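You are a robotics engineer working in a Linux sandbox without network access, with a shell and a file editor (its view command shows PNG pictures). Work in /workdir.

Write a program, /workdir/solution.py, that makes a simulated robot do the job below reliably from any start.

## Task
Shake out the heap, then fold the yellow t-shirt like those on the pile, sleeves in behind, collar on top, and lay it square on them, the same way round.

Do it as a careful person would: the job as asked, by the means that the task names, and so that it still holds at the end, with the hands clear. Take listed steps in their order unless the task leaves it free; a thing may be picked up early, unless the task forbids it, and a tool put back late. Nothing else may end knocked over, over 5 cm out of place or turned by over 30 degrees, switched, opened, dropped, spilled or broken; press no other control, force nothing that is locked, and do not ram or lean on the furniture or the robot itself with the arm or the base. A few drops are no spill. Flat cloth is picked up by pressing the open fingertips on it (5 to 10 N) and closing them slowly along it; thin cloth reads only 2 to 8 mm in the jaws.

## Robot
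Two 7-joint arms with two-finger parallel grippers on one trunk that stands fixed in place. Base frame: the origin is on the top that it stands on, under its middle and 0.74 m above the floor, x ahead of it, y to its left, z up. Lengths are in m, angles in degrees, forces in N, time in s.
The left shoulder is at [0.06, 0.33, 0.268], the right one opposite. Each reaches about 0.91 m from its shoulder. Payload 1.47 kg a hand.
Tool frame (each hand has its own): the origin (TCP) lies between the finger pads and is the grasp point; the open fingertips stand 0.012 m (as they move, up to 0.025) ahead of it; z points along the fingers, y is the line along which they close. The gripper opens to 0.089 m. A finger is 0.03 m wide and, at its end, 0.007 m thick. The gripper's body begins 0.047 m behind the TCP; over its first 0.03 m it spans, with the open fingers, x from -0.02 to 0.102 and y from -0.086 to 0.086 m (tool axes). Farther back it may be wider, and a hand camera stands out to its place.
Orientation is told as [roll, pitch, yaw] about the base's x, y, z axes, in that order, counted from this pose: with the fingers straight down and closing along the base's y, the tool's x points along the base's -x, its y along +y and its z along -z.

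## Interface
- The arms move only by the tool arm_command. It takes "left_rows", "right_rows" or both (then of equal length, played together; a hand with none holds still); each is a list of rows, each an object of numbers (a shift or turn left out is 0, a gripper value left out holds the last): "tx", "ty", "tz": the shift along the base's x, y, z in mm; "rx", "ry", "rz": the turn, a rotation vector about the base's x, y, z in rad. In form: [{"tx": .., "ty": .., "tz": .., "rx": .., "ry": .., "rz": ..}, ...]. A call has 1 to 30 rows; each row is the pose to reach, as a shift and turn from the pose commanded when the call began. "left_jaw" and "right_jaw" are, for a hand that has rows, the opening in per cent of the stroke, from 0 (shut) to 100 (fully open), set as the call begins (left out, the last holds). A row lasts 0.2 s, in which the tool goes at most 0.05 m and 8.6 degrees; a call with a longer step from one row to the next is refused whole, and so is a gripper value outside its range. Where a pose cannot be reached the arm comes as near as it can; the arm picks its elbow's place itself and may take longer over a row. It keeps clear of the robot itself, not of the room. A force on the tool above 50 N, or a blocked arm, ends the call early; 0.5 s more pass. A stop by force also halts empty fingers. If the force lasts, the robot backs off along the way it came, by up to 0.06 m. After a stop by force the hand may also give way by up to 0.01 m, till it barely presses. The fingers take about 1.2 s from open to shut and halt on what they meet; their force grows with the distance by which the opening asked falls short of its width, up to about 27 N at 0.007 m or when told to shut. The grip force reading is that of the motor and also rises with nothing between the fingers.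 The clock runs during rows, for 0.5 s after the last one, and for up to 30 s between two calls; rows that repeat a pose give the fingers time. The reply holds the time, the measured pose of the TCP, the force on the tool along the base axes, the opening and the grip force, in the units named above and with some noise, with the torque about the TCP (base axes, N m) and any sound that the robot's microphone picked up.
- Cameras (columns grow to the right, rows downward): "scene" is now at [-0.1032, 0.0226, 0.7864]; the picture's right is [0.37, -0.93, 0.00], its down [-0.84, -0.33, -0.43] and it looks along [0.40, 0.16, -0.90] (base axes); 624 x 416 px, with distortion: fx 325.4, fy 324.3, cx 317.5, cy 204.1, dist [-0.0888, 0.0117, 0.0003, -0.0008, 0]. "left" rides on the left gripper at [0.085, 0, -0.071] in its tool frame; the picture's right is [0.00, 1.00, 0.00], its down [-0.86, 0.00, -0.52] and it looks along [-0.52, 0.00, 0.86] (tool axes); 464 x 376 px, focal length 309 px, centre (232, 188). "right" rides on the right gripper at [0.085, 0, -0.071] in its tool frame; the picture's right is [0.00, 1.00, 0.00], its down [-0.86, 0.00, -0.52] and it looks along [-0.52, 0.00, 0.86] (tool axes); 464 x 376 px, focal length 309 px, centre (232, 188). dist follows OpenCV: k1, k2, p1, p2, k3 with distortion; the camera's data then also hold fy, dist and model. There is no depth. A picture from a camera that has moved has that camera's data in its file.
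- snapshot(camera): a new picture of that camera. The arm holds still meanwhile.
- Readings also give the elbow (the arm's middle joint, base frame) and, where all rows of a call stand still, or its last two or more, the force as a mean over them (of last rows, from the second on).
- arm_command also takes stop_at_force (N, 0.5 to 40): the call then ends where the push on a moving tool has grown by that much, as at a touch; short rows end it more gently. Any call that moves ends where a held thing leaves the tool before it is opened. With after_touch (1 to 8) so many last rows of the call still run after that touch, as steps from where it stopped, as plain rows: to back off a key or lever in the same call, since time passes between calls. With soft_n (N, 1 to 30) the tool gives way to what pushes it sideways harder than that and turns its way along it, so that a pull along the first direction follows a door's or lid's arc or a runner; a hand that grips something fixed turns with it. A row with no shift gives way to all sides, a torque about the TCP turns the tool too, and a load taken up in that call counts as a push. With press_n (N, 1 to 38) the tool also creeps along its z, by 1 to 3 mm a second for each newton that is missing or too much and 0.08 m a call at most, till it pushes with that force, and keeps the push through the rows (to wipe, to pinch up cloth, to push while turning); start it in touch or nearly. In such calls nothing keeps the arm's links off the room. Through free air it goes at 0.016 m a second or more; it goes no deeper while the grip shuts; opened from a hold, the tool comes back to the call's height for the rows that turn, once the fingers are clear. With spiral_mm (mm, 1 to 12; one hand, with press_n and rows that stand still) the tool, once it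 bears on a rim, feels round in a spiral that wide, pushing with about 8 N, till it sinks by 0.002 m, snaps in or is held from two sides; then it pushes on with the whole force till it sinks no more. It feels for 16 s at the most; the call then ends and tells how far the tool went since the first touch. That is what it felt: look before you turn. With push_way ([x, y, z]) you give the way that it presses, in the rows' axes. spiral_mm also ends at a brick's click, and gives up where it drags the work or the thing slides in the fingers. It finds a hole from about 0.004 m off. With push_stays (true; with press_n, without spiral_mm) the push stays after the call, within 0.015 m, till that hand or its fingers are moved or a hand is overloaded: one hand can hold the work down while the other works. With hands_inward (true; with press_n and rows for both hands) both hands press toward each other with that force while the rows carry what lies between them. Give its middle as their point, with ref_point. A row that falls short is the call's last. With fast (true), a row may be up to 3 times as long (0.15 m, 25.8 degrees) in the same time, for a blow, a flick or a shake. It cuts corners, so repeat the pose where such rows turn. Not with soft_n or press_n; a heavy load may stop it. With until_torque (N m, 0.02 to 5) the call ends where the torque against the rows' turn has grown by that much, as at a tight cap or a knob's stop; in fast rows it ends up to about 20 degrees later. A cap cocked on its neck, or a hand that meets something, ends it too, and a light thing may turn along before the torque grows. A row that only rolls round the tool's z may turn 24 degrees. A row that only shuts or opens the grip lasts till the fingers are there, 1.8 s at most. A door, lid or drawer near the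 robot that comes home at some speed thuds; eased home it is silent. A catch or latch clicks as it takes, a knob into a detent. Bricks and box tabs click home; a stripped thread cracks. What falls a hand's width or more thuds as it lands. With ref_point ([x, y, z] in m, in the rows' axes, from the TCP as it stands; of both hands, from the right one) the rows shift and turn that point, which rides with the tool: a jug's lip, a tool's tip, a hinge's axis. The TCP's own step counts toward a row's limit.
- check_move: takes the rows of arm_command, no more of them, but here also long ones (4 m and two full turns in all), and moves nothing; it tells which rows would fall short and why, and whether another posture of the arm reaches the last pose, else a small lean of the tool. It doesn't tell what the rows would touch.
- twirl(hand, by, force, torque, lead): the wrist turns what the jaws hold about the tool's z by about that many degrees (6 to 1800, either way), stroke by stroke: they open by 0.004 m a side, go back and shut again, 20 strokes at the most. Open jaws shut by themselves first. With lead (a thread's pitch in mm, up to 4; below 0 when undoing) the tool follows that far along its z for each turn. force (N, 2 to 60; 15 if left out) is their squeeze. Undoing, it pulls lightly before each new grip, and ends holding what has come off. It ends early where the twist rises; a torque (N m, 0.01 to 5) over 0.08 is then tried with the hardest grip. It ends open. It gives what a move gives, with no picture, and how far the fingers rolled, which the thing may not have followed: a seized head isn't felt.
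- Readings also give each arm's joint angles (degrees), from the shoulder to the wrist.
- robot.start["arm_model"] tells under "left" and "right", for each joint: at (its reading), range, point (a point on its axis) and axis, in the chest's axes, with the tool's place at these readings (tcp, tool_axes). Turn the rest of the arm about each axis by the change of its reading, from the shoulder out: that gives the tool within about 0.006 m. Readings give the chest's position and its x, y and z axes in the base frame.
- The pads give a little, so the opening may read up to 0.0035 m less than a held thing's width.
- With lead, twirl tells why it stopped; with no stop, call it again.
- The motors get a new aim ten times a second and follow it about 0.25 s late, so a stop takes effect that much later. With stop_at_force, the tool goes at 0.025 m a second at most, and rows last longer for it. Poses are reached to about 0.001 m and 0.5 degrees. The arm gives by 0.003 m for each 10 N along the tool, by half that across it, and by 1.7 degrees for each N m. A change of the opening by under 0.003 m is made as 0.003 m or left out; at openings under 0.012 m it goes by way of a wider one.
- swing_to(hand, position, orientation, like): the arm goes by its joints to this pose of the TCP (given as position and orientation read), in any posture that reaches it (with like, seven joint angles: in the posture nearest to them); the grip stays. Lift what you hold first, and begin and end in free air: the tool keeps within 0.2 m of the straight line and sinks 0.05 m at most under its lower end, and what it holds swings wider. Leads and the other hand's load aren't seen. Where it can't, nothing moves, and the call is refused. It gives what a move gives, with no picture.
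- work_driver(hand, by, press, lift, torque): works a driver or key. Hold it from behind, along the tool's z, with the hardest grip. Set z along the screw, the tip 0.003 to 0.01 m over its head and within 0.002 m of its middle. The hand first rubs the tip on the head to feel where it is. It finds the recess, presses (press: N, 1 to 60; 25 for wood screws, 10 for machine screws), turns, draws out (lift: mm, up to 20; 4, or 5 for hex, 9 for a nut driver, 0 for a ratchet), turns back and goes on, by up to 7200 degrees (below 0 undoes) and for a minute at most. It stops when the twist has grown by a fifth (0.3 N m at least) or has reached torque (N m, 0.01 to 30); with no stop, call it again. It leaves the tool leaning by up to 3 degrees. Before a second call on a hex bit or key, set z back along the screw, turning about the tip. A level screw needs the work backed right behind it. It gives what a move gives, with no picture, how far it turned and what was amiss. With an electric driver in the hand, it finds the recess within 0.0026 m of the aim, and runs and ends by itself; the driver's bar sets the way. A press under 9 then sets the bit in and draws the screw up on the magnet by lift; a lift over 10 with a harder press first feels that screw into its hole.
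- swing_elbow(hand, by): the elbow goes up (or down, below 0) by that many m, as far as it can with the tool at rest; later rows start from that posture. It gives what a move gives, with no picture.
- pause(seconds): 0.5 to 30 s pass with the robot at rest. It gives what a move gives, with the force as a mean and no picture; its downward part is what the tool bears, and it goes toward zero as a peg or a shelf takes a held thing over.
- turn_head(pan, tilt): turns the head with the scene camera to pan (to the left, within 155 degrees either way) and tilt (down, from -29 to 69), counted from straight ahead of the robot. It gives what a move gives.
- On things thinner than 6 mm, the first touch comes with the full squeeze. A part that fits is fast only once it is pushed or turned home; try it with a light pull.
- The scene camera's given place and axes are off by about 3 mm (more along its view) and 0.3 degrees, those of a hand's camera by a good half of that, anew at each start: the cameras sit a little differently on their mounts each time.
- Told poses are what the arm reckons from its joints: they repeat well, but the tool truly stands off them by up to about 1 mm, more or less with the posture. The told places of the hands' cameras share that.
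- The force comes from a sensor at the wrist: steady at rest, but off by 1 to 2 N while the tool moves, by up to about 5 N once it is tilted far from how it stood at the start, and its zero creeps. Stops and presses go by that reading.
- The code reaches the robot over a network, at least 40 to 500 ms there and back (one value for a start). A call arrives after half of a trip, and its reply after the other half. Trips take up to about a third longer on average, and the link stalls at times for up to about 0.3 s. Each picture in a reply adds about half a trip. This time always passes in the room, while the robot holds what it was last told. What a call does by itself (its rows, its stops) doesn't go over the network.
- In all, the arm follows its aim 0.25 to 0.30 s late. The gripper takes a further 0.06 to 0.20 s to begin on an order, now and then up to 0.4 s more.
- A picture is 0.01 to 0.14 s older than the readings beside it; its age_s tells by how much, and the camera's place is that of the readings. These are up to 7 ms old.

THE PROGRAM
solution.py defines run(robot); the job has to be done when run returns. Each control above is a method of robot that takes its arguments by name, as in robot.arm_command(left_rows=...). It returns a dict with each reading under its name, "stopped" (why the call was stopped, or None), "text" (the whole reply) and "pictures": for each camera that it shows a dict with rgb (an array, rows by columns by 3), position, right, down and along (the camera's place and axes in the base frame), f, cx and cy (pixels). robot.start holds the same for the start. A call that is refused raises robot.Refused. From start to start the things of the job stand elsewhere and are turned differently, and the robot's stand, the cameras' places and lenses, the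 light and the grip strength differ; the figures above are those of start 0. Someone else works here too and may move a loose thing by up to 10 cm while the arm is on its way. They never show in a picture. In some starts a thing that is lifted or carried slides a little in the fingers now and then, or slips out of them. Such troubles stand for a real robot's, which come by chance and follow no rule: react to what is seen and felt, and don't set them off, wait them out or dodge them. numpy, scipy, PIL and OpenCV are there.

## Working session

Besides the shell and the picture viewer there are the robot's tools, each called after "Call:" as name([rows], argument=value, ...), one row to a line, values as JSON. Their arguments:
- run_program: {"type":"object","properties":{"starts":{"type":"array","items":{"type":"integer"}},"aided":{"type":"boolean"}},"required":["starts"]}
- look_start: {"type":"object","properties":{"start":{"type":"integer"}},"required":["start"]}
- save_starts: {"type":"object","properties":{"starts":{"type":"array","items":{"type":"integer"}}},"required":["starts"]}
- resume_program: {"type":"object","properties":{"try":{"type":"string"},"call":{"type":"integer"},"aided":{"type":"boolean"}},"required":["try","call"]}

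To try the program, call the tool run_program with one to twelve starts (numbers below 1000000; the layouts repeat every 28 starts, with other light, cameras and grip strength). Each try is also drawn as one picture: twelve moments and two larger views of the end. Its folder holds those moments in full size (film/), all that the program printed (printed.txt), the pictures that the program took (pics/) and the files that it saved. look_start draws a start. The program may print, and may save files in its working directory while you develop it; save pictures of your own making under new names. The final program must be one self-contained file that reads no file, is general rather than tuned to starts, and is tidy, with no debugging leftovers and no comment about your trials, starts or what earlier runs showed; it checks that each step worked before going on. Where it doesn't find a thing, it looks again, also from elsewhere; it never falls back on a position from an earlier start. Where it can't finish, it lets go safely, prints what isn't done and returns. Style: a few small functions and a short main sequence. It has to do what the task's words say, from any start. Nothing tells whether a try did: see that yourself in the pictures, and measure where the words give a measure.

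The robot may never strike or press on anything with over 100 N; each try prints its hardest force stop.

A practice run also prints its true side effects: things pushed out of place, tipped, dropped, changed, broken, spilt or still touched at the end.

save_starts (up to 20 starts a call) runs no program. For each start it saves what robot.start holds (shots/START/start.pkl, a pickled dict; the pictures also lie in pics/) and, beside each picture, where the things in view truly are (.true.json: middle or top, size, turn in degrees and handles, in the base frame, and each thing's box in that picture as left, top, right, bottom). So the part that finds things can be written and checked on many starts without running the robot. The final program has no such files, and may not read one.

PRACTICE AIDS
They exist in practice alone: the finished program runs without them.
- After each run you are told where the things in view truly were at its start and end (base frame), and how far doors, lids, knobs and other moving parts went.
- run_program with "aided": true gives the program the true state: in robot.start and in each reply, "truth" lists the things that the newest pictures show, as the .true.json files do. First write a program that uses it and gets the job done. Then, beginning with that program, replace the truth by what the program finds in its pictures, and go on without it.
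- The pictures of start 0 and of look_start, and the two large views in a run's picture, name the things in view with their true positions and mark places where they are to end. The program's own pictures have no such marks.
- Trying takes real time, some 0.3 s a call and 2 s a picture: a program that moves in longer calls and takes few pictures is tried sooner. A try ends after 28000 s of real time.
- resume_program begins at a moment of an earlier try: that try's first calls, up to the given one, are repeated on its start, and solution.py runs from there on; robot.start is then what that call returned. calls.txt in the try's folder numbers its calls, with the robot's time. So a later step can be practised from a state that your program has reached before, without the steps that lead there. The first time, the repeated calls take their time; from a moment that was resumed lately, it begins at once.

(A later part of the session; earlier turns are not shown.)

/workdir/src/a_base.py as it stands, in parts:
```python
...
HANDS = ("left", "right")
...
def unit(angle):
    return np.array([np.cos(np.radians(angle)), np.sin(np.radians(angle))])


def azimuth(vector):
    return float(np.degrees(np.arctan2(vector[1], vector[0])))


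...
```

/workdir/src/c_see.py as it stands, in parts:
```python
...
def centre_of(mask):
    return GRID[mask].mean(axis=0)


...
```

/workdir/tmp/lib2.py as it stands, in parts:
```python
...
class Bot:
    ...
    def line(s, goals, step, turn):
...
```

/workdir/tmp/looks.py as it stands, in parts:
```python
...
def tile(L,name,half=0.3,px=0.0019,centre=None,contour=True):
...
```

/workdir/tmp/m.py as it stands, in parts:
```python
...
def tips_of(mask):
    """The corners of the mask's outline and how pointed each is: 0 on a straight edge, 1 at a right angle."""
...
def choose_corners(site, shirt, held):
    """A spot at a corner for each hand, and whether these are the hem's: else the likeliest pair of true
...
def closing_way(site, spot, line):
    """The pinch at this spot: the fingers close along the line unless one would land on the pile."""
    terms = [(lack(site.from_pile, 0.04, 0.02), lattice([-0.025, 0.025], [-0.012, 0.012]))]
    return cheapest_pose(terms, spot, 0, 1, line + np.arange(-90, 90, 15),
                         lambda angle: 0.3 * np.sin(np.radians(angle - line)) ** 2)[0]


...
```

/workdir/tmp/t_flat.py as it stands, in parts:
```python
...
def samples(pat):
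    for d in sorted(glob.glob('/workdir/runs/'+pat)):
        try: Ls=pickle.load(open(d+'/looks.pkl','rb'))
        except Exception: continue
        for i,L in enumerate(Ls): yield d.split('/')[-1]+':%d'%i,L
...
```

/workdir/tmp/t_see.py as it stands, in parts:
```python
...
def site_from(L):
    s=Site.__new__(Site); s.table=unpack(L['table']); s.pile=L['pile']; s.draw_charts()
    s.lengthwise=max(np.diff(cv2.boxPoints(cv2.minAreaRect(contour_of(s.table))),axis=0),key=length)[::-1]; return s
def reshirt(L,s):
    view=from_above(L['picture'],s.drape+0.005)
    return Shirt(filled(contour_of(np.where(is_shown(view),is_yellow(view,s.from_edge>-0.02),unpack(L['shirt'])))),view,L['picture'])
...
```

```bash
cd /workdir && cat src/d_steps.py src/e_main.py src/harness.py src/devrun.py tmp/build.sh
```

```text
# ---------------------------------------------------------------- holding and laying

def plan_lay(site, span, hang, senses, next_pinches, angle_cost=lambda angle: 0):
    """Where to lay cloth that hangs from the hands: the pose at which they end, facing away from the
    robot, and the sense in which they get there. next_pinches(sense) gives each hand's next spot."""
    plans = []
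    for sense in senses:
        terms = [(site.cloth_cost, lattice(-sense * np.linspace(0, hang, 7), np.linspace(-0.18, 0.18, 9)))]
        for hand, spot in next_pinches(sense).items():
            across = SIDE[hand] * span / 2
            terms += [(site.pinch_cost[hand], spot), (0.1 * site.cloth_cost, (0, across * 1.2)),
                      (2 * site.hand_cost[hand], lattice(-sense * np.linspace(-0.03, hang, 6), [across]))]
        pose, cost = cheapest_pose(terms, (0.4, 0.0), 0.36, 0.01, np.arange(-70, 71, 5),
                                   lambda angle: 0.15 * (angle / 60) ** 4 + angle_cost(angle))
        plans.append((cost, pose, sense))
    return min(plans, key=lambda plan: plan[0])[1:]


def hover_over(arms, pinches, line, ends):
    """Bring the hands above their pinches, turned so that the wrists can follow the pair to this line
    and over these ends, and so that the cameras are out of the way."""
    left, right = (pinches[hand][:2] for hand in HANDS)
    turning = line - 90 - wrap(azimuth(left - right) - 90)

    def strain(hand, turn):
        start = wrist_turn(hand, pinches[hand], turn)
        bearings = [azimuth(end + SIDE[hand] * unit(line) * length(left - right) / 2 - SHOULDER[hand][:2])
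                    for end in ends]
        most = max(abs(start), *(abs(start + turning + wrap(turn - start - bearing)) for bearing in bearings))
        camera = pinches[hand][:2] + 0.1 * unit(turn)
        crowded = min(length(camera - (left + right) / 2) + 0.05, length(camera)) < 0.1
        return most + 60 * crowded + 1000 * (most > 168)

    choices = product(*(pinches[hand][2] + np.array([90, -90]) for hand in HANDS))
    for turns in sorted(choices, key=lambda turns: sum(map(strain, HANDS, turns))):
        if sum(map(strain, HANDS, turns)) < 1000 and all(
                arms.swing(hand, [*pinches[hand][:2], HOVER, turn, 0, 0])
                and arms.can_reach(hand, [*pinches[hand][:2], 0.005, turn, 0, 0]) for hand, turn in zip(HANDS, turns)):
            return
        arms.park()
    raise Setback("the hands cannot get to the cloth")


def pinch(arms, site, shirt, spots, opening, least=0.001):
    """Press the open fingertips on the cloth and close them along it, again if they catch too little."""
    for tries_left in (2, 1, 0):
        heights = {hand: at(site.floor, spot) + 0.008 for hand, spot in spots.items()}
        arms.move({hand: [*spot, heights[hand]] for hand, spot in spots.items()}, jaw=opening)
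        arms.stay(spots, 7 if max(heights.values()) < 0.025 else 24, press_n=8)
        arms.stay(spots, 4, jaw=0, press_n=8)
        spots = {hand: spot + 0.008 * unit(azimuth(centre_of(shirt.mask) - spot)) for hand, spot in spots.items()
                 if not arms.holds(hand) or (tries_left and arms.reading[hand + "_finger_gap"] < least)}
        if not spots:
            return
        arms.stay(spots, 1, jaw=opening)
        arms.shift(spots, [0, 0, 0.04])
    raise Setback("the fingers did not catch the cloth")


def take(arms, site, shirt, pinches, line, ends, opening, least=0.001):
    hover_over(arms, pinches, line, ends)
    site.check_unmoved()
    pinch(arms, site, shirt, {hand: pinches[hand][:2] for hand in HANDS}, opening, least)


def check_held(arms):
    if not all(map(arms.holds, HANDS)):
        raise Setback("the cloth slipped out of the fingers")


def pull_taut(arms, most, force):
    """Draw the hands apart until the cloth between them pulls, then ease off."""
    check_held(arms)
    middle, line, span = arms.pair()
    if most > span:
        arms.carry([[*middle, line]], most, step=0.01, stop_at_force=force)
        middle, line, span = arms.pair()
        arms.carry([[*middle, line]], span - 0.008)


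def shake(arms):
    swing = np.array([*unit(arms.pair()[1] - 90) * 0.03, 0, 0, 0, 0])
    strokes = (1, 1, -1, -1, 1, 1, -1, -1, 0, 0, 0)
    arms.play({hand: [arms.way[hand] + stroke * swing for stroke in strokes] for hand in HANDS}, fast=True)
    check_held(arms)


def let_go(arms, way):
    """Open a little and stroke on, which lays the pinched ridges flat, then rise."""
    arms.stay(HANDS, 1, jaw=25)
    arms.shift(HANDS, [*way * 0.035, 0], step=0.015)
    arms.shift(HANDS, [0, 0, 0.04], step=0.02)
    arms.move({hand: [*arms.way[hand][:2], HOVER] for hand in HANDS}, jaw=100)


def lay(arms, site, pose, sense, hang):
    """Let the lower edge touch down and draw the hands down and away from it, toward the pose."""
    way, line, span = sense * unit(pose[2]), pose[2] + 90, arms.pair()[2]
    along = -sense * np.linspace(hang, 0, int(hang / 0.03) + 1)
    swept = place(pose, lattice(along, np.linspace(-span / 2, span / 2, 15)))
    ground, floor = at(site.drape, swept).max(axis=1), at(site.floor, swept).max(axis=1)
    used = np.r_[0, np.cumsum(np.hypot(np.diff(along), np.diff(ground)))]
    path = [[*place(pose, (step, 0)), max(height + hang - length_used + 0.02 * (step != 0), lowest), line]
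            for step, height, length_used, lowest in zip(along, ground, used, floor) if length_used < hang + 0.015]
    arms.carry([[*path[0][:2], max(arms.pair()[0][2], path[0][2]), line], *path], step=0.045)
    check_held(arms)
    let_go(arms, way)


def put_down(arms, site):
    """Let go of whatever is held: cloth that hangs is first lowered onto a free part of the table."""
    arms.sync(HANDS)
    carrier = next((hand for hand in HANDS if arms.holds(hand) and arms.way[hand][2] > 0.04), None)
    for hand in HANDS:
        if hand != carrier:
            arms.stay([hand], 1, jaw=60)
            arms.move({hand: [*arms.way[hand][:2], max(arms.way[hand][2] + 0.03, HOVER)]}, jaw=100)
            arms.park([hand])
    if carrier:
        around = lattice([-0.11, 0, 0.11], [-0.11, 0, 0.11])
        terms = [(sum(site.pinch_cost.values()), around)]
        spot = cheapest_pose(terms, STAGE, 0.2, 0.02, [0])[0][:2]
        turn = azimuth(spot - SHOULDER[carrier][:2])
        turn = arms.way[carrier][3] + wrap(turn - arms.way[carrier][3])
        arms.move({carrier: [[*arms.way[carrier][:2], HIGH], [*spot, HIGH], [*spot, 0.07]]})
        arms.stay([carrier], 1, jaw=100)
        arms.shift([carrier], [0, 0, 0.12])


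# ---------------------------------------------------------------- shaking out

def tips_of(mask):
    """The corners of the mask's outline and how pointed each is: 0 on a straight edge, 1 at a right angle."""
    border = GRID[tuple(contour_of(mask)[:, 0, ::-1].T)]
    sharpness = (0.52 - at(blur(mask, 0.018), border)) / 0.24
    tips = []
    for index in np.argsort(-sharpness):
        if sharpness[index] > 0.35 and all(length(border[index] - tip) > 0.05 for tip, _ in tips):
            tips.append((border[index], sharpness[index]))
    return tips


def by_hands(site, first, second):
    """The two spots shared out between the hands, and what that costs."""
    options = []
    for left, right in ((first, second), (second, first)):
        crossed = lack(-abs(wrap(azimuth(left[:2] - right[:2]) - 95)), -60, 40)
        cost = at(site.pinch_cost["left"], left[:2]) + at(site.pinch_cost["right"], right[:2]) + crossed
        options.append(({"left": left, "right": right}, float(cost)))
    return min(options, key=lambda option: option[1])


def choose_corners(site, shirt, held):
    """A spot at a corner for each hand, and whether these are the hem's: else the likeliest pair of true
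    corners, well away from where the shirt was last held."""
    hem, match = fit_outline(shirt.mask, HEM_OUTLINE, 0.28, site.table)
    hem_ends = place(hem, [(0, -WIDTH / 2), (0, WIDTH / 2)])
    options = []
    for (first, sharp), (second, also_sharp) in combinations(tips_of(shirt.mask), 2):
        tips, span = np.array([first, second]), length(first - second)
        spots, cost = by_hands(site, *(centre_of(shirt.mask & (length(GRID - tip) < 0.028)) for tip in tips))
        is_hem = match > 0.62 and length(tips[:, None] - hem_ends).min(axis=0).max() < 0.045
        askew = np.sin(np.radians(azimuth(first - second) - azimuth(site.lengthwise))) ** 2
        if held is None:
            merit = 10 * span + 0.3 * (sharp + also_sharp) - askew - 0.02 * cost
        else:
            freshness = length(tips[:, None] - held).min(axis=1).mean()
            merit = 3 * is_hem + 4 * freshness - 8 * abs(span - WIDTH) + 0.3 * (sharp + also_sharp) - lack(-cost, -2, 1.5)
        if span > 0.15:
            options.append((merit, spots, is_hem))
    if not options:
        raise Setback("the shirt shows no two corners")
    return max(options, key=lambda option: option[0])[1:]


def closing_way(site, spot, line):
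    """The pinch at this spot: the fingers close along the line unless one would land on the pile."""
    terms = [(lack(site.from_pile, 0.04, 0.02), lattice([-0.025, 0.025], [-0.012, 0.012]))]
    return cheapest_pose(terms, spot, 0, 1, line + np.arange(-90, 90, 15),
                         lambda angle: 0.3 * np.sin(np.radians(angle - line)) ** 2)[0]


def shake_out(arms, site, shirt, held, sense):
    """Lift the shirt by two corners, shake it and lay it down; gives where the hands let go."""
    spots, is_hem = choose_corners(site, shirt, held)
    line = azimuth(spots["left"] - spots["right"])
    take(arms, site, shirt, {hand: closing_way(site, spots[hand], line) for hand in HANDS}, 90, [STAGE], 35)
    middle, line, _ = arms.pair()
    toward = centre_of(shirt.mask) - middle[:2]
    arms.carry([[*middle[:2] + 0.6 * toward, 0.1 + length(toward), line], [*STAGE, HIGH, np.clip(line, 70, 110)]])
    pull_taut(arms, 0.6, 2.0)
    shake(arms)
    span = arms.pair()[2]
    if is_hem and span < 0.35:
        hang, senses = 0.4, [sense]
        next_at, across = 0.165 - 0.02 * sense * np.sign(toward @ unit(line - 90)), 0.125
    else:
        hang, senses = 0.26 if span > 0.35 else 0.4, [1, -1]
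        next_at, across = hang - 0.02, 0.15
    pose, sense = plan_lay(site, span, hang, senses,
                           lambda sense: {hand: (-sense * next_at, SIDE[hand] * across) for hand in HANDS})
    lay(arms, site, pose, sense, hang)
    return np.array([arms.way[hand][:2] for hand in HANDS])


# ---------------------------------------------------------------- folding

def find_flat(site, shirt):
    """The pose of the place for the fold across, pointing to the collar, if the shirt lies spread out face up."""
    if area_of(shirt.mask) < 0.62 * AREA:
        return None
    fits = [(*fit_outline(shirt.mask, [line * (scale, 1) for line in FLAT_OUTLINE], 0.064, site.table), scale)
            for scale in (0.85, 0.92, 0.99)]
    pose, match, scale = max(fits, key=lambda fit: fit[1])
    seam, clearness = find_seam(shirt.view, shirt.mask, pose, 0.22 * scale - 0.065)
    if match < 0.45 or clearness < 0.65:
        return None
    return np.array([*place(pose, (seam[0] - SEAM_TO_FOLD, 0)), pose[2]])


def collar_hand(site):
    """The hand that can best hold the collar's end while the shirt is laid across the pile."""
    def cost(hand):
        line = site.pile[2] - 90 + 90 * SIDE[hand]
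        ends = {h: place(site.pile, (0.085 if h == hand else -0.1, -near_side(site) * CREASE)) for h in HANDS}
        reach = max(length(ends[h] - SHOULDER[h][:2]) for h in HANDS)
        return (wrap(line - 90) / 100) ** 4 + lack(-reach, -0.7, 0.14)
    return min(HANDS, key=cost)


def near_side(site):
    """The sign of the pile's long side that is nearer to where the hands work."""
    return np.sign(local(site.pile, (0.25, -0.1))[1])


def middle_pinches(site, shirt, flat):
    """A pinch on the fold across near each side edge."""
    pinches = []
    for side, edge in zip((-1, 1), extent(shirt.mask, flat, 1, -0.03, 0.015)):
        spots = place(flat, [(0, side * across) for across in np.linspace(0.1, min(side * edge - 0.019, 0.143), 20)])
        pinches.append(np.array([*spots[max((at(site.from_edge, spots) > 0.028).sum() - 1, 0)], flat[2]]))
    return by_hands(site, *pinches)


def fold_in_half(arms, site, shirt, flat):
    """Lift the shirt by its middle and lay it down with the collar's half on top."""
    pinches, _ = middle_pinches(site, shirt, flat)
    left, right = (pinches[hand][:2] for hand in HANDS)
    sense = -np.sign(unit(azimuth(left - right) - 90) @ unit(flat[2]))
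    hang, first = 0.215, collar_hand(site)
    crease = -sense * (near_side(site) * CREASE - local(flat, (left + right) / 2)[1])
    pose, _ = plan_lay(site, length(left - right), hang, [sense],
                       lambda sense: {hand: (sense * (-0.155 if hand == first else 0.018), crease) for hand in HANDS},
                       lambda angle: (wrap(angle + 90 * sense + 90 * SIDE[first] - 90) / 85) ** 6)
    take(arms, site, shirt, pinches, pose[2] + 90, [pose[:2], place(pose, (-sense * hang, 0))], 50)
    middle, line, _ = arms.pair()
    arms.carry([[*middle[:2], hang + 0.1, line]], step=0.03)
    pull_taut(arms, WIDTH, 1.5)
    lay(arms, site, pose, sense, hang)


def find_half(site, shirt):
    """The pose of the fold below the collar, pointing to it, if the shirt lies in half with the collar on top."""
    if not 0.38 < area_of(shirt.mask) / AREA < 0.64:
        return None
    pose, match = fit_outline(shirt.mask, HALF_OUTLINE, 0.16, site.table)
    seam, clearness = find_seam(shirt.view, shirt.mask, pose, SEAM_TO_FOLD)
    half = np.array([*place(pose, (0, seam[1] / 2)), pose[2]])
    fold, top = extent(shirt.mask, half, 0, 0, CREASE)
    return half if match > 0.5 and clearness > 0.65 and abs(top - fold - PILE_LENGTH) < 0.028 else None


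def fold_onto_pile(arms, site, shirt, half):
    """Lift the half by one side crease, turn the other side under on the pile and lay the rest over it."""
    site.measure_pile()
    first, side = collar_hand(site), near_side(site)
    fold = extent(shirt.mask, half, 0, side * CREASE, 0.02)[0]
    top = extent(shirt.mask, half, 0, 0, CREASE)[1]
    along = {hand: fold + (0.185 if hand == first else 0.012) for hand in HANDS}
    pinches = {hand: np.array([*place(half, (along[hand], side * CREASE)), half[2] + 90]) for hand in HANDS}
    line = 90 + wrap(site.pile[2] + 90 * SIDE[first] - 180)
    offset = np.mean(list(along.values())) - top / 2 + 0.013

    def over(across, height):
        return [*place(site.pile, (offset, side * across)), PILE_TOP + height, line]

    path = [over(0.055, 0.35), over(-0.105, 0.186), over(0.05, 0.028), over(0.07, 0.018)]
    take(arms, site, shirt, pinches, line, [np.array(point[:2]) for point in path], 50, least=0.0045)
    middle, start_line, _ = arms.pair()
    inward = -side * unit(half[2] + 90)
    arms.carry([[*middle[:2] + inward * 0.06, 0.2, start_line], [*middle[:2] + inward * 0.08, 0.41, start_line]],
               step=0.03)
    arms.carry(path[:1])
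    check_held(arms)
    arms.carry(path[1:], step=0.02)
    let_go(arms, side * unit(site.pile[2] + 90))


def lies_on_pile(site, shirt):
    return (site.from_pile[shirt.mask] < 0.04).mean() > 0.75


def is_neat(site, shirt):
    """Whether the shirt's edges follow those of the pile and its collar shows in the middle."""
    view = from_above(shirt.picture, PILE_TOP + 0.028)
    mask = filled(contour_of(is_yellow(view, site.from_pile < 0.15)))
    ends = [extent(mask, site.pile, 0, across, 0.02) / (PILE_LENGTH / 2) for across in (-0.045, 0.045)]
    sides = [extent(mask, site.pile, 1, along, 0.02) / (PILE_WIDTH / 2) for along in (-0.07, 0, 0.06)]
    error = max(np.abs(np.subtract(ends, (-1, 1))).max() * PILE_LENGTH, np.abs(np.subtract(sides, (-1, 1))).max() * PILE_WIDTH) / 2
    seam, clearness = find_seam(view, mask, site.pile, PILE_LENGTH / 2 - 0.07)
    return error < 0.027 and site.from_pile[mask].max() < 0.035 and clearness > 0.55 and abs(seam[1]) < 0.025


def take_off_pile(arms, site, shirt):
    raise Setback("not neat")


# ---------------------------------------------------------------- the job

def run(robot):
    arms = Arms(robot)
    site = Site(arms)
    held, setbacks = None, 0
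    for _ in range(HOLDS):
        try:
            shirt = site.look()
            if lies_on_pile(site, shirt):
                print("neat" if is_neat(site, shirt) else "not neat")
                return
            half, flat = find_half(site, shirt), find_flat(site, shirt)
            if half is not None and setbacks < 2:
                fold_onto_pile(arms, site, shirt, half)
            elif flat is not None and setbacks < 2 and middle_pinches(site, shirt, flat)[1] < 5:
                fold_in_half(arms, site, shirt, flat)
            else:
                held = shake_out(arms, site, shirt, held, 1)
            setbacks = 0
        except Setback as problem:
            print(problem)
            setbacks += 1
            put_down(arms, site)
    print("Not done")

# ================================================================ practice harness
import os, time, pickle, traceback
LOG = open("log.txt", "w"); T0 = time.time(); START = int(os.getcwd().split("start")[-1]) if "start" in os.getcwd() else 0
class Spy:
    def __init__(s, r): s.r = r; s.start = r.start; s.Refused = r.Refused; s.t = 0; s.truth = r.start.get("truth"); s.n = 0; s.all = {}
    def __getattr__(s, name):
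        def call(**k):
            s.n += 1
            try: rep = getattr(s.r, name)(**k)
            except s.r.Refused as e:
                log("REFUSED", name, rnd(k) if name == "swing_to" else "", e); raise
            s.t = rep.get("time_s", s.t)
            if name == "snapshot" and rep.get("truth"):
                for t in rep["truth"]: s.all[t["name"]] = t
                s.truth = list(s.all.values())
            extra = [l for l in rep["text"].splitlines() if not l.startswith(("time_s", "left_", "right_", "chest", "head", "left joints", "right joints", "truth", "every row", "taken")) and "changed by as much" not in l]
            if extra and name != "snapshot": log("  TEXT", name, str(extra)[:400])
            return rep
        return call
SPY = None
def log(*a): print("[%d %.0f r%.0f]" % (SPY.n, SPY.t, time.time() - T0), *a, file=LOG, flush=True)
def rnd(v):
    if isinstance(v, dict): return {k: rnd(x) for k, x in v.items()}
    if isinstance(v, (list, tuple)): return [rnd(x) for x in v]
    if isinstance(v, (np.ndarray, float, np.floating)): return np.round(np.asarray(v, float), 3).tolist() if np.size(v) < 30 else "..."
    return v
def state(arms, tag):
    L = arms.reading
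    log(tag, *["%s %s gap=%.4f F=%s q=%s |" % (h[0], np.round(arms.way[h], 3).tolist(), L[h + "_finger_gap"], L[h + "_wrist_force"], np.round(L[h + "_joint angles"]).astype(int).tolist()) for h in HANDS])
def truth(name="yellow t-shirt"):
    for t in SPY.truth or []:
        if t["name"] == name: return t
def traced(name, before=False, after=False):
    f = globals()[name]
    def g(*a, **k):
        if before: state(a[0], "before " + name)
        r = f(*a, **k)
        if after: state(a[0], "after " + name)
        if not before and not after: log(name, "->", rnd(r))
        return r
    globals()[name] = g
for n in ("plan_lay", "find_flat", "find_half", "fit_outline", "find_seam", "middle_pinches", "choose_corners", "is_neat"): traced(n)
for n in ("pinch", "pull_taut"): traced(n, after=True)
for n in ("let_go", "put_down"): traced(n, before=True)
_stay = Arms.stay
def stay(arms, hands, rows, **k):
    _stay(arms, hands, rows, **k)
    if k.get("jaw") == 0: log("closed", {h: (arms.reading[h + "_finger_gap"], round(arms.way[h][2], 3)) for h in hands})
Arms.stay = stay
_init = Setback.__init__
def init(self, *a): _init(self, *a); log("SETBACK", a, [f.name + ":%d" % f.lineno for f in traceback.extract_stack()[-7:-1]])
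Setback.__init__ = init
LOOKS = []
_look = Site.look
def look(site, *a, **k):
    shirt = _look(site, *a, **k); t = truth()
    log("LOOK", len(LOOKS), "area %.2f" % (area_of(shirt.mask) / AREA), "pile", rnd(site.pile), {k: t[k] for k in ("top_z", "lies_open")} if t else "",
        [(u["name"].split()[-2][:4], u["centre"][:2], round(u["yaw"] + 90)) for u in SPY.truth or [] if u["name"] != "yellow t-shirt" and "yaw" in u])
    LOOKS.append(dict(shirt=np.packbits(shirt.mask), picture=dict(shirt.picture), truth=SPY.truth, pile=site.pile, table=np.packbits(site.table), call=SPY.n, pinches=None, lengthwise=site.lengthwise))
    pickle.dump(LOOKS, open("looks.pkl", "wb"))
    return shirt
Site.look = look
_take = take
def take(arms, site, shirt, pinches, *a, **k):
    log("TAKE", rnd(pinches), rnd(a[0])); LOOKS[-1]["pinches"] = pinches; LOOKS[-1]["pile2"] = site.pile; pickle.dump(LOOKS, open("looks.pkl", "wb"))
    return _take(arms, site, shirt, pinches, *a, **k)

HOLDS = 7
_run = run
def run(robot):
    global SPY
    SPY = Spy(robot)
    try: _run(SPY)
    except Exception as e:
        log(traceback.format_exc()); print("aborted", repr(e))
#!/bin/bash
# usage: build.sh exp|dev|final
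cd /workdir
case $1 in
 exp) cat src/{a_base,b_arms,c_see,d_steps,harness,exp}.py > solution.py;;
 dev) cat src/{a_base,b_arms,c_see,d_steps,e_main,harness,devrun}.py > solution.py;;
 final) cat src/{a_base,b_arms,c_see,d_steps,e_main}.py > solution.py;;
esac
cat src/{a_base,b_arms,c_see,d_steps}.py > tmp/m.py; [ -f src/e_main.py ] && cat src/e_main.py >> tmp/m.py
python3 -m py_compile solution.py && wc -l solution.py
```

```bash
cd /workdir && cat tmp/t_see.py tmp/t_plan.py tmp/fake.py tmp/looks.py; cat tmp/t_flat.py | head -50; head -c 800 tmp/layouts.json
```

```text
import sys; sys.path.insert(0,'/workdir/tmp')
from t_flat import *
import m
def site_from(L):
    s=Site.__new__(Site); s.table=unpack(L['table']); s.pile=L['pile']; s.draw_charts()
    s.lengthwise=max(np.diff(cv2.boxPoints(cv2.minAreaRect(contour_of(s.table))),axis=0),key=length)[::-1]; return s
def reshirt(L,s):
    view=from_above(L['picture'],s.drape+0.005)
    return Shirt(filled(contour_of(np.where(is_shown(view),is_yellow(view,s.from_edge>-0.02),unpack(L['shirt'])))),view,L['picture'])
TR=[]
for nm in('fit_outline','find_seam'):
    def w(f):
        def g(*a,**k): r=f(*a,**k); TR.append(round(r[1],2)); return r
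        return g
    setattr(m,nm,w(getattr(m,nm)))
if __name__=='__main__':
  ims=[]
  for n,L in samples(sys.argv[1]):
    i=int(n.split(':')[1])
    if len(sys.argv)>2 and str(i) not in sys.argv[2]: continue
    s=site_from(L); sh=reshirt(L,s); t0=time.time(); L['shirt']=np.packbits(sh.mask); TR.clear()
    if lies_on_pile(s,sh): kind='packet %s'%is_neat(s,sh); L['pinches']=None
    elif (h:=find_half(s,sh)) is not None: kind='half'; L['pinches']={'left':np.array([*place(h,(0.012,CREASE)),h[2]+90]),'right':np.array([*place(h,(0.185,CREASE)),h[2]+90])}
    elif (f:=find_flat(s,sh)) is not None: L['pinches'],c=middle_pinches(s,sh,f); kind='flat %.1f'%c
    else:
        held=None if i==0 else np.array(ty(L)['own_corners'])[2:,:2] if i==1 else np.array(ty(L)['own_corners'])[:2,:2]
        sp,hem=choose_corners(s,sh,held); l=azimuth(sp['left']-sp['right']); L['pinches']={h:closing_way(s,sp[h],l) for h in HANDS}; kind='hem' if hem else 'any'
    print(n,kind,TR,'axis %.0f'%(azimuth(s.lengthwise)%180),'%.1fs'%(time.time()-t0))
    ims.append(tile(L,n[9:]+' '+kind,half=0.15 if i==0 else 0.28,px=0.0024*(0.15/0.28 if i==0 else 1))[:232,:232])
  ims+=[ims[0]*0]*(-len(ims)%8)
  cv2.imwrite('/workdir/tmp/a.png',np.vstack([np.hstack(ims[i:i+8]) for i in range(0,len(ims),8)]))
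import sys,json,time; sys.path.insert(0,'/workdir/tmp')
from m import *
import m, draw_lay as D
def site_of(k):
    l=D.L[str(k)]; s=Site.__new__(Site); T=D.table(l)
    s.table=cv2.fillPoly(np.zeros(GRID.shape[:2],np.uint8),[np.rint((T-GRID[0,0])/CELL).astype(np.int32)[:,::-1]],1)>0
    s.pile=np.array([*l['pile'][:2],l['pile'][2]+90]); s.draw_charts(); return s
if __name__=='__main__':
  for which in (0,1,2):
    ims=[]
    for k in range(28):
        s=site_of(k); im=D.base(k); first=collar_hand(s)
        if which==0: span,hang,sen,nx,nc=0.43,0.28,(1,-1),lambda sense:{h:(-sense*0.28,SIDE[h]*0.13) for h in HANDS},lambda a,b:0
        if which==1: span,hang,sen,nx,nc=0.27,0.42,(1,),lambda sense:{h:(-sense*0.195,SIDE[h]*0.14) for h in HANDS},lambda a,b:0
        if which==2: span,hang,sen,nx,nc=0.28,0.206,(1,),lambda sense:{h:(-sense*(0.16 if h==first else -0.005),-sense*CREASE) for h in HANDS},lambda angle,sense:(wrap(angle+90*sense+90*SIDE[first]-90)/85)**6
        pose,sense=plan_lay(s,span,hang,sen,nx,nc)
        cv2.polylines(im,[D.px(place(pose,[(0,.16),(0,-.16),(-sense*hang,-.16),(-sense*hang,.16)]))],True,(0,220,250),2)
        for h in HANDS:
            col=(255,0,0) if h=='left' else (255,0,255)
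            cv2.line(im,*[tuple(p) for p in D.px(place(pose,[(0,SIDE[h]*span/2),(-sense*hang,SIDE[h]*span/2)])).tolist()],col,1)
            cv2.circle(im,tuple(D.px(place(pose,nx(sense)[h]))[0].tolist()),4,col,-1)
        cv2.putText(im,'%d %d %s %.2f'%(pose[2],sense,first[0],sum(at(s.pinch_cost[h],place(pose,nx(sense)[h])) for h in HANDS)),(150,20),0,0.5,(0,0,0),1)
        ims.append(im[:240,40:310])
    cv2.imwrite('/workdir/tmp/p%d.png'%which,np.vstack([np.hstack(ims[i:i+7]) for i in range(0,28,7)]))
  cv2.imwrite('/workdir/tmp/a.png',np.vstack([cv2.imread('/workdir/tmp/p%d.png'%w) for w in (1,2)]))
import pickle, json, sys, runpy, numpy as np, os
from scipy.spatial.transform import Rotation as Rot
class Fake:
    class Refused(Exception): pass
    def __init__(s,i):
        s.start=pickle.load(open(f'/workdir/shots/{i}/start.pkl','rb')); s.start['truth']=json.load(open(f'/workdir/shots/{i}/pics/000_scene.true.json'))['things']; s.cur=dict(s.start); s.cur['text']=''; s.cur['stopped']=None
    def arm_command(s,**k):
        c=dict(s.cur)
        for h in('left','right'):
            rows=k.get(h+'_rows')
            if not rows: continue
            assert len(rows)<=30
            A=np.array([[r.get(n,0) for n in('tx','ty','tz','rx','ry','rz')] for r in [{}]+rows]); f=3 if k.get('fast') else 1
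            assert np.linalg.norm(np.diff(A[:,:3],axis=0),axis=1).max()<=50*f
            R=Rot.from_rotvec(A[:,3:]); assert np.degrees((R[1:]*R[:-1].inv()).magnitude()).max()<=8.6*f, np.degrees((R[1:]*R[:-1].inv()).magnitude())
            c[h+'_position']=list(np.array(c[h+'_position'])+A[-1,:3]/1000)
            c[h+'_orientation']=list((R[-1]*Rot.from_euler('xyz',c[h+'_orientation'],degrees=True)).as_euler('xyz',degrees=True)); n=len(rows); q=list(c[h+'_joint angles']); sg=1 if h=='left' else -1; p=c[h+'_position']; ph=np.degrees(np.arctan2(p[1]-0.33*sg,p[0]-0.06)); q[6]=sg*((c[h+'_orientation'][2]+180-ph+180)%360-180); c[h+'_joint angles']=q
            if k.get(h+'_jaw') is not None: c[h+'_finger_gap']=max(0.003,k[h+'_jaw']*0.00089)
        c['time_s']+=0.2*n+0.7; s.cur=c; return c
    def swing_to(s,hand,position,orientation,like):
        c=dict(s.cur); c[hand+'_position']=position; c[hand+'_orientation']=orientation; c[hand+'_joint angles']=like; s.cur=c; return c
    def snapshot(s,camera): return dict(pictures={c:s.start['pictures']['scene'] for c in ('scene','left','right')},truth=s.start['truth'],text='')
    def check_move(s,**k): return dict(text='every row is in reach')
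    def pause(s,**k): return s.cur
    def turn_head(s,**k): return s.cur
os.chdir('/tmp'); runpy.run_path('/workdir/solution.py')['run'](Fake(int(sys.argv[1])))
"""looks.py RUNDIR... : ortho views of every look, with mask, truth and pinches -> tmp/a.png"""
import sys,pickle; sys.path.insert(0,'/workdir/tmp')
from m import *
def unpack(b): return np.unpackbits(b)[:GRID.shape[0]*GRID.shape[1]].reshape(GRID.shape[:2])>0
def from_above_pts(picture,heights,points):
    rays = np.dstack([points, np.broadcast_to(heights, points.shape[:2])]) - picture["position"]
    ahead = np.maximum(rays @ picture["along"], 1e-3)
    x, y = rays @ picture["right"] / ahead, rays @ picture["down"] / ahead
    k1, k2, p1, p2, k3 = picture.get("dist", np.zeros(5)); r = np.minimum(x * x + y * y, 3); radial = 1 + k1 * r + k2 * r ** 2 + k3 * r ** 3
    column = picture["cx"] + picture["f"] * (x * radial + 2 * p1 * x * y + p2 * (r + 2 * x * x))
    row = picture["cy"] + picture.get("fy", picture["f"]) * (y * radial + p1 * (r + 2 * y * y) + 2 * p2 * x * y)
    return cv2.remap(picture["rgb"].astype(np.float32), column.astype(np.float32), row.astype(np.float32), cv2.INTER_LINEAR)
def tile(L,name,half=0.3,px=0.0019,centre=None,contour=True):
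    sh=unpack(L['shirt']); c=centre_of(sh) if centre is None else centre
    n=int(2*half/px); a=(np.arange(n)-n/2)*px
    pts=np.stack(np.meshgrid(c[0]-a,c[1]-a,indexing='ij'),-1)
    on=(np.abs(local(L['pile'],pts))-(PILE_LENGTH/2,PILE_WIDTH/2)).clip(0); h=PILE_TOP*np.clip(1-length(on)/0.05,0,1)+0.005
    im=np.ascontiguousarray(from_above_pts(L['picture'],h,pts).clip(0,255).astype(np.uint8)[...,::-1])
    P=lambda p:tuple(np.rint(((c-np.asarray(p)[:2])/px+n/2)[::-1]).astype(int).tolist())
    if contour:
        m=at(sh,pts).astype(np.uint8); cv2.drawContours(im,cv2.findContours(m,cv2.RETR_EXTERNAL,cv2.CHAIN_APPROX_NONE)[0],-1,(255,255,255),1)
    txt=name
    for t in L['truth'] or []:
        if t['name']=='yellow t-shirt':
            for i,p in enumerate(t['own_corners']): cv2.circle(im,P(p),3,[(255,0,0),(255,160,0),(0,0,255),(160,0,255)][i],-1)
            cv2.circle(im,P(t['neck']),3,(0,0,0),-1); txt+=' o%.2f'%t['lies_open']
    txt+=' a%.2f'%(area_of(sh)/AREA)
    for h,p in (L['pinches'] or {}).items(): cv2.line(im,P(p[:2]-unit(p[2])*0.022),P(p[:2]+unit(p[2])*0.022),(255,255,0) if h=='left' else (255,0,255),2)
    cv2.putText(im,txt,(3,12),0,0.42,(255,255,255),1)
    return im
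if __name__=='__main__':
    rows=[]
    for d in sys.argv[1:]:
        try: Ls=pickle.load(open(d+'/looks.pkl','rb'))
        except Exception: continue
        rows.append([tile(L,d.split('/')[-1][-11:]+':%d'%i) for i,L in enumerate(Ls)])
    w=min(max(map(len,rows)),6); out=[]
    for r in rows:
        for i in range(0,len(r),w):
            part=r[i:i+w]; out.append(np.hstack(part+[r[0]*0]*(w-len(part))))
    cv2.imwrite('/workdir/tmp/a.png',np.vstack(out))
import sys,glob,pickle,time; sys.path.insert(0,'/workdir/tmp')
from looks import *
def samples(pat):
    for d in sorted(glob.glob('/workdir/runs/'+pat)):
        try: Ls=pickle.load(open(d+'/looks.pkl','rb'))
        except Exception: continue
        for i,L in enumerate(Ls): yield d.split('/')[-1]+':%d'%i,L
def ty(L): return [t for t in L['truth'] if t['name']=='yellow t-shirt'][0]
if __name__=='__main__':
  for n,L in samples('012*'):
    sh=unpack(L['shirt']); tb=unpack(L['table']); t=ty(L); oc=np.array(t['own_corners'])[:,:2]
    if area_of(sh)<0.3*AREA: continue
    res=[]
    t0=time.time()
    for sa in (0.84,0.91,0.98):
      for sc in (0.86,0.96):
        lines=[np.array(l)*(sa,sc) for l in FLAT_OUTLINE]
        p,m_=fit_outline(sh,lines,centre_of(sh),0.064,np.arange(0,360,6),tb); res.append((round(m_,2),sa,sc,round(wrap(p[2]-azimuth(np.array(t['neck'][:2])-oc[:2].mean(0))))))
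    print(n,t['lies_open'],sorted(res)[::-1][:3],round(time.time()-t0,1))
{"0": {"table": [0.12929833086813697, 0.16368049174481694, 0.785639957972787], "board": [0.449, 0.185, 48.0], "pile": [0.451, 0.178, 49.0], "heap": [0.213, 0.093]}, "1": {"table": [0.13442222316471922, 0.09210838215858728, 0.7856799053470166], "board": [0.493, 0.107, 42.0], "pile": [0.495, 0.1, 44.0], "heap": [0.229, 0.05]}, "2": {"table": [0.1658373138743472, 0.19982966006979985, 0.7867346016782877], "board": [0.507, 0.257, 27.0], "pile": [0.507, 0.25, 29.0], "heap": [0.276, 0.153]}, "3": {"table": [0.27780576320387274, 0.010592571064347142, 1.5658655528182355], "board": [0.451, 0.331, 108.0], "pile": [0.459, 0.33, 109.0], "heap": [0.437, -0.016]}, "4": {"table": [0.13476638823315154, 0.09949508855246902, 0.788189603781401], "board": [0.482, 0.184, 24.0], "pile": [0.481, 0.177, 25.0], "he
```

View /workdir/start0/pics/000_scene.png

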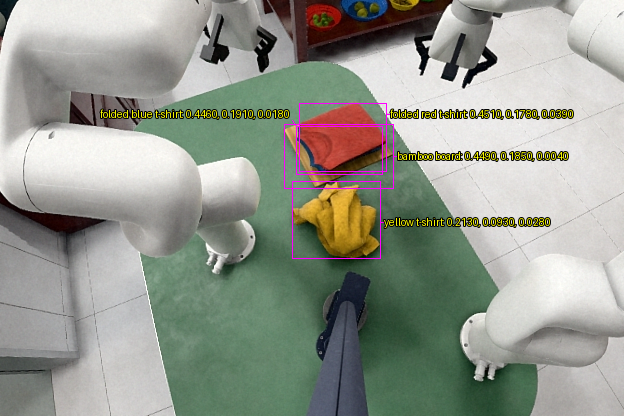

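```bash
cd /workdir && cat > tmp/t_heap.py <<'EOF'
import sys; sys.path.insert(0,'/workdir/tmp')
from t_see import *
ims=[]
for n,L in list(samples('013*'))+list(samples('012*')):
    if not n.endswith(':0'): continue
    s=site_from(L); sh=reshirt(L,s); L['shirt']=np.packbits(sh.mask)
    sp,hem=choose_corners(s,sh,None); l=azimuth(sp['left']-sp['right']); L['pinches']={h:closing_way(s,sp[h],l) for h in HANDS}
    half,px=0.16,0.001
    im=tile(L,n[4:],half=half,px=px); c=centre_of(sh.mask); N=im.shape[0]
    P=lambda p:tuple(np.rint(((c-np.asarray(p)[:2])/px+N/2)[::-1]).astype(int).tolist())
    for tip,sharp,*_ in tips_of(sh.mask): cv2.circle(im,P(tip),2,(0,255,0),-1); cv2.putText(im,'%.2f'%sharp,P(tip),0,0.4,(255,255,255),1)
    d=unit(azimuth(s.lengthwise))*0.03; cv2.line(im,P(c-d),P(c+d),(0,0,0),1)
    ims.append(im)
ims+=[ims[0]*0]*(-len(ims)%6)
cv2.imwrite('/workdir/tmp/a.png',np.vstack([np.hstack(ims[i:i+6]) for i in range(0,len(ims),6)]))
EOF
bash tmp/build.sh dev && python3 tmp/t_heap.py
```

```text
892 solution.py
```

View /workdir/tmp/a.png

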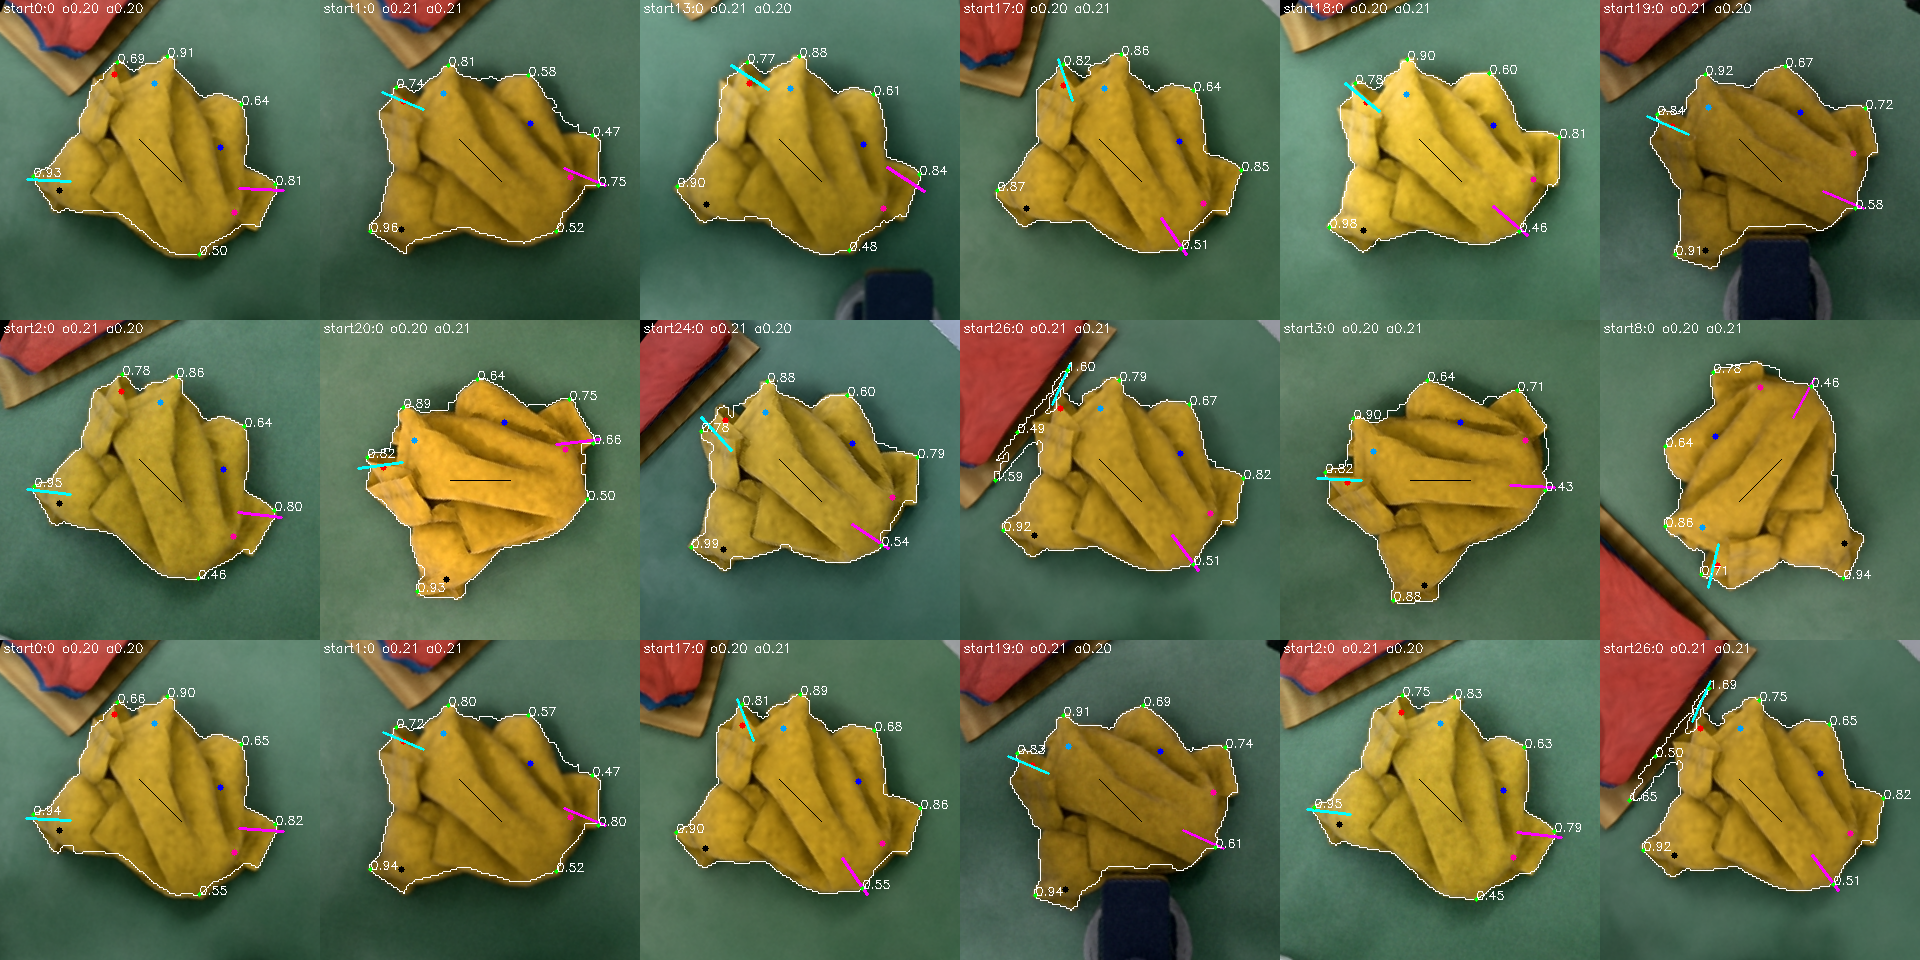

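```bash
cd /workdir && grep -n "def choose_corners" -A32 src_v1/d_steps.py | head -90; grep -h "TAKE\|after pull" runs/013_start*/log.txt | head -40 | cut -c1-220
```

```text
[11 23 r41] TAKE {'right': [0.18, -0.009, 41.009], 'left': [0.286, 0.139, 131.009]} [90, [[0.35, 0.0]], 50]
[36 84 r629] TAKE {'left': [0.466, 0.371, 91.5], 'right': [0.43, 0.08, 91.5]} [90, [[0.35, 0.0]], 35]
[11 23 r33] TAKE {'right': [0.24, -0.056, 65.53], 'left': [0.281, 0.135, 65.53]} [90, [[0.35, 0.0]], 50]
[36 74 r517] TAKE {'left': [0.345, 0.293, 58.5], 'right': [0.25, 0.053, 78.5]} [90, [[0.35, 0.0]], 50]
[61 138 r947] TAKE {'left': [0.376, 0.27, 220.0], 'right': [0.54, 0.063, 220.0]} [55.0, [[0.42, 0.08], [0.251, 0.198]]]
[85 191 r1220] TAKE {'left': [0.225, 0.054, 240.0], 'right': [0.371, -0.03, 240.0]} [134.5, [[0.578, 0.15], [0.443, 0.017]]]
[11 21 r42] TAKE {'right': [0.139, -0.018, 46.99], 'left': [0.238, 0.15, 46.99]} [90, [[0.35, 0.0]], 50]
[36 74 r509] TAKE {'left': [0.479, 0.372, 71.5], 'right': [0.448, 0.086, 81.5]} [90, [[0.35, 0.0]], 35]
[11 19 r33] TAKE {'right': [0.377, -0.073, 49.874], 'left': [0.459, 0.09, 139.874]} [90, [[0.35, 0.0]], 50]
[36 82 r700] TAKE {'left': [0.588, 0.097, 9.814], 'right': [0.452, 0.05, 19.814]} [90, [[0.35, 0.0]], 50]
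[11 19 r31] TAKE {'right': [0.316, 0.044, 65.247], 'left': [0.358, 0.235, 65.247]} [90, [[0.35, 0.0]], 50]
[36 70 r480] TAKE {'left': [0.454, 0.389, 82.0], 'right': [0.418, 0.12, 72.0]} [90, [[0.35, 0.0]], 35]
[61 128 r841] TAKE {'left': [0.337, 0.231, 216.5], 'right': [0.503, 0.005, 216.5]} [45.0, [[0.42, -0.1], [0.274, 0.046]]]
[85 175 r1108] TAKE {'left': [0.23, -0.049, 226.0], 'right': [0.361, -0.175, 226.0]} [117.5, [[0.668, 0.259], [0.5, 0.172]]]
[11 22 r47] TAKE {'right': [0.172, -0.08, 81.516], 'left': [0.159, 0.114, 81.516]} [90, [[0.35, 0.0]], 50]
[36 76 r586] TAKE {'left': [0.503, 0.226, 54.832], 'right': [0.404, 0.023, 64.832]} [90, [[0.35, 0.0]], 35]
[61 139 r946] TAKE {'left': [0.233, 0.128, 232.5], 'right': [0.457, -0.051, 232.5]} [40.0, [[0.42, -0.04], [0.288, 0.118]]]
[11 23 r32] TAKE {'right': [0.237, 0.054, 37.683], 'left': [0.362, 0.204, 37.683]} [90, [[0.35, 0.0]], 50]
[36 92 r672] TAKE {'left': [0.461, 0.273, 84.0], 'right': [0.395, 0.041, 74.0]} [90, [[0.35, 0.0]], 35]
[61 152 r992] TAKE {'left': [0.309, 0.254, 225.5], 'right': [0.497, 0.06, 225.5]} [40.0, [[0.41, -0.05], [0.278, 0.108]]]
[11 22 r42] TAKE {'right': [0.548, -0.179, 95.648], 'left': [0.488, 0.006, 95.648]} [90, [[0.35, 0.0]], 50]
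[36 83 r535] TAKE {'left': [0.344, 0.005, 84.5], 'right': [0.367, -0.26, 94.5]} [90, [[0.35, 0.0]], 35]
[61 140 r835] TAKE {'left': [0.438, 0.014, 203.5], 'right': [0.548, -0.234, 203.5]} [135.0, [[0.44, 0.07], [0.294, -0.076]]]
[85 193 r1091] TAKE {'left': [0.526, 0.028, 314.5], 'right': [0.404, -0.093, 314.5]} [-5.0, [[0.551, 0.35], [0.535, 0.161]]]
[11 20 r34] TAKE {'right': [0.326, -0.093, 65.247], 'left': [0.368, 0.098, 65.247]} [90, [[0.35, 0.0]], 50]
[36 77 r589] TAKE {'left': [0.353, 0.315, 64.604], 'right': [0.283, 0.097, 74.604]} [90, [[0.35, 0.0]], 50]
[11 23 r44] TAKE {'right': [0.206, -0.118, 55.008], 'left': [0.274, 0.051, 145.008]} [90, [[0.35, 0.0]], 50]
[36 84 r671] TAKE {'left': [0.525, 0.242, 65.353], 'right': [0.402, 0.035, 45.353]} [90, [[0.35, 0.0]], 35]
[61 146 r1195] TAKE {'left': [0.438, 0.333, 166.0], 'right': [0.369, 0.073, 166.0]} [45.0, [[0.43, -0.02], [0.284, 0.126]]]
[85 193 r1379] TAKE {'left': [0.263, 0.006, 227.0], 'right': [0.381, -0.104, 227.0]} [143.0, [[0.425, 0.211], [0.311, 0.061]]]
[11 23 r46] TAKE {'right': [0.512, -0.093, 103.276], 'left': [0.427, 0.082, 103.276]} [90, [[0.35, 0.0]], 50]
[36 88 r631] TAKE {'left': [0.331, 0.009, 88.0], 'right': [0.365, -0.264, 108.0]} [90, [[0.35, 0.0]], 35]
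[61 148 r938] TAKE {'left': [0.483, 0.119, 180.0], 'right': [0.483, -0.157, 180.0]} [135.0, [[0.44, 0.07], [0.294, -0.076]]]
[85 202 r1194] TAKE {'left': [0.526, 0.012, 317.0], 'right': [0.409, -0.114, 317.0]} [20.0, [[0.445, 0.427], [0.51, 0.25]]]
[11 21 r44] TAKE {'right': [0.514, -0.008, 166.419], 'left': [0.319, -0.004, 166.419]} [90, [[0.35, 0.0]], 50]
[35 77 r541] TAKE {'left': [0.292, -0.144, 109.5], 'right': [0.379, -0.395, 119.5]} [90, [[0.35, 0.0]], 35]
[59 125 r799] TAKE {'left': [0.453, 0.015, 205.5], 'right': [0.572, -0.236, 205.5]} [135.0, [[0.42, -0.04], [0.274, -0.186]]]
[82 171 r1018] TAKE {'left': [0.495, -0.105, 312.0], 'right': [0.373, -0.215, 312.0]} [48.0, [[0.188, 0.219], [0.329, 0.093]]]
```

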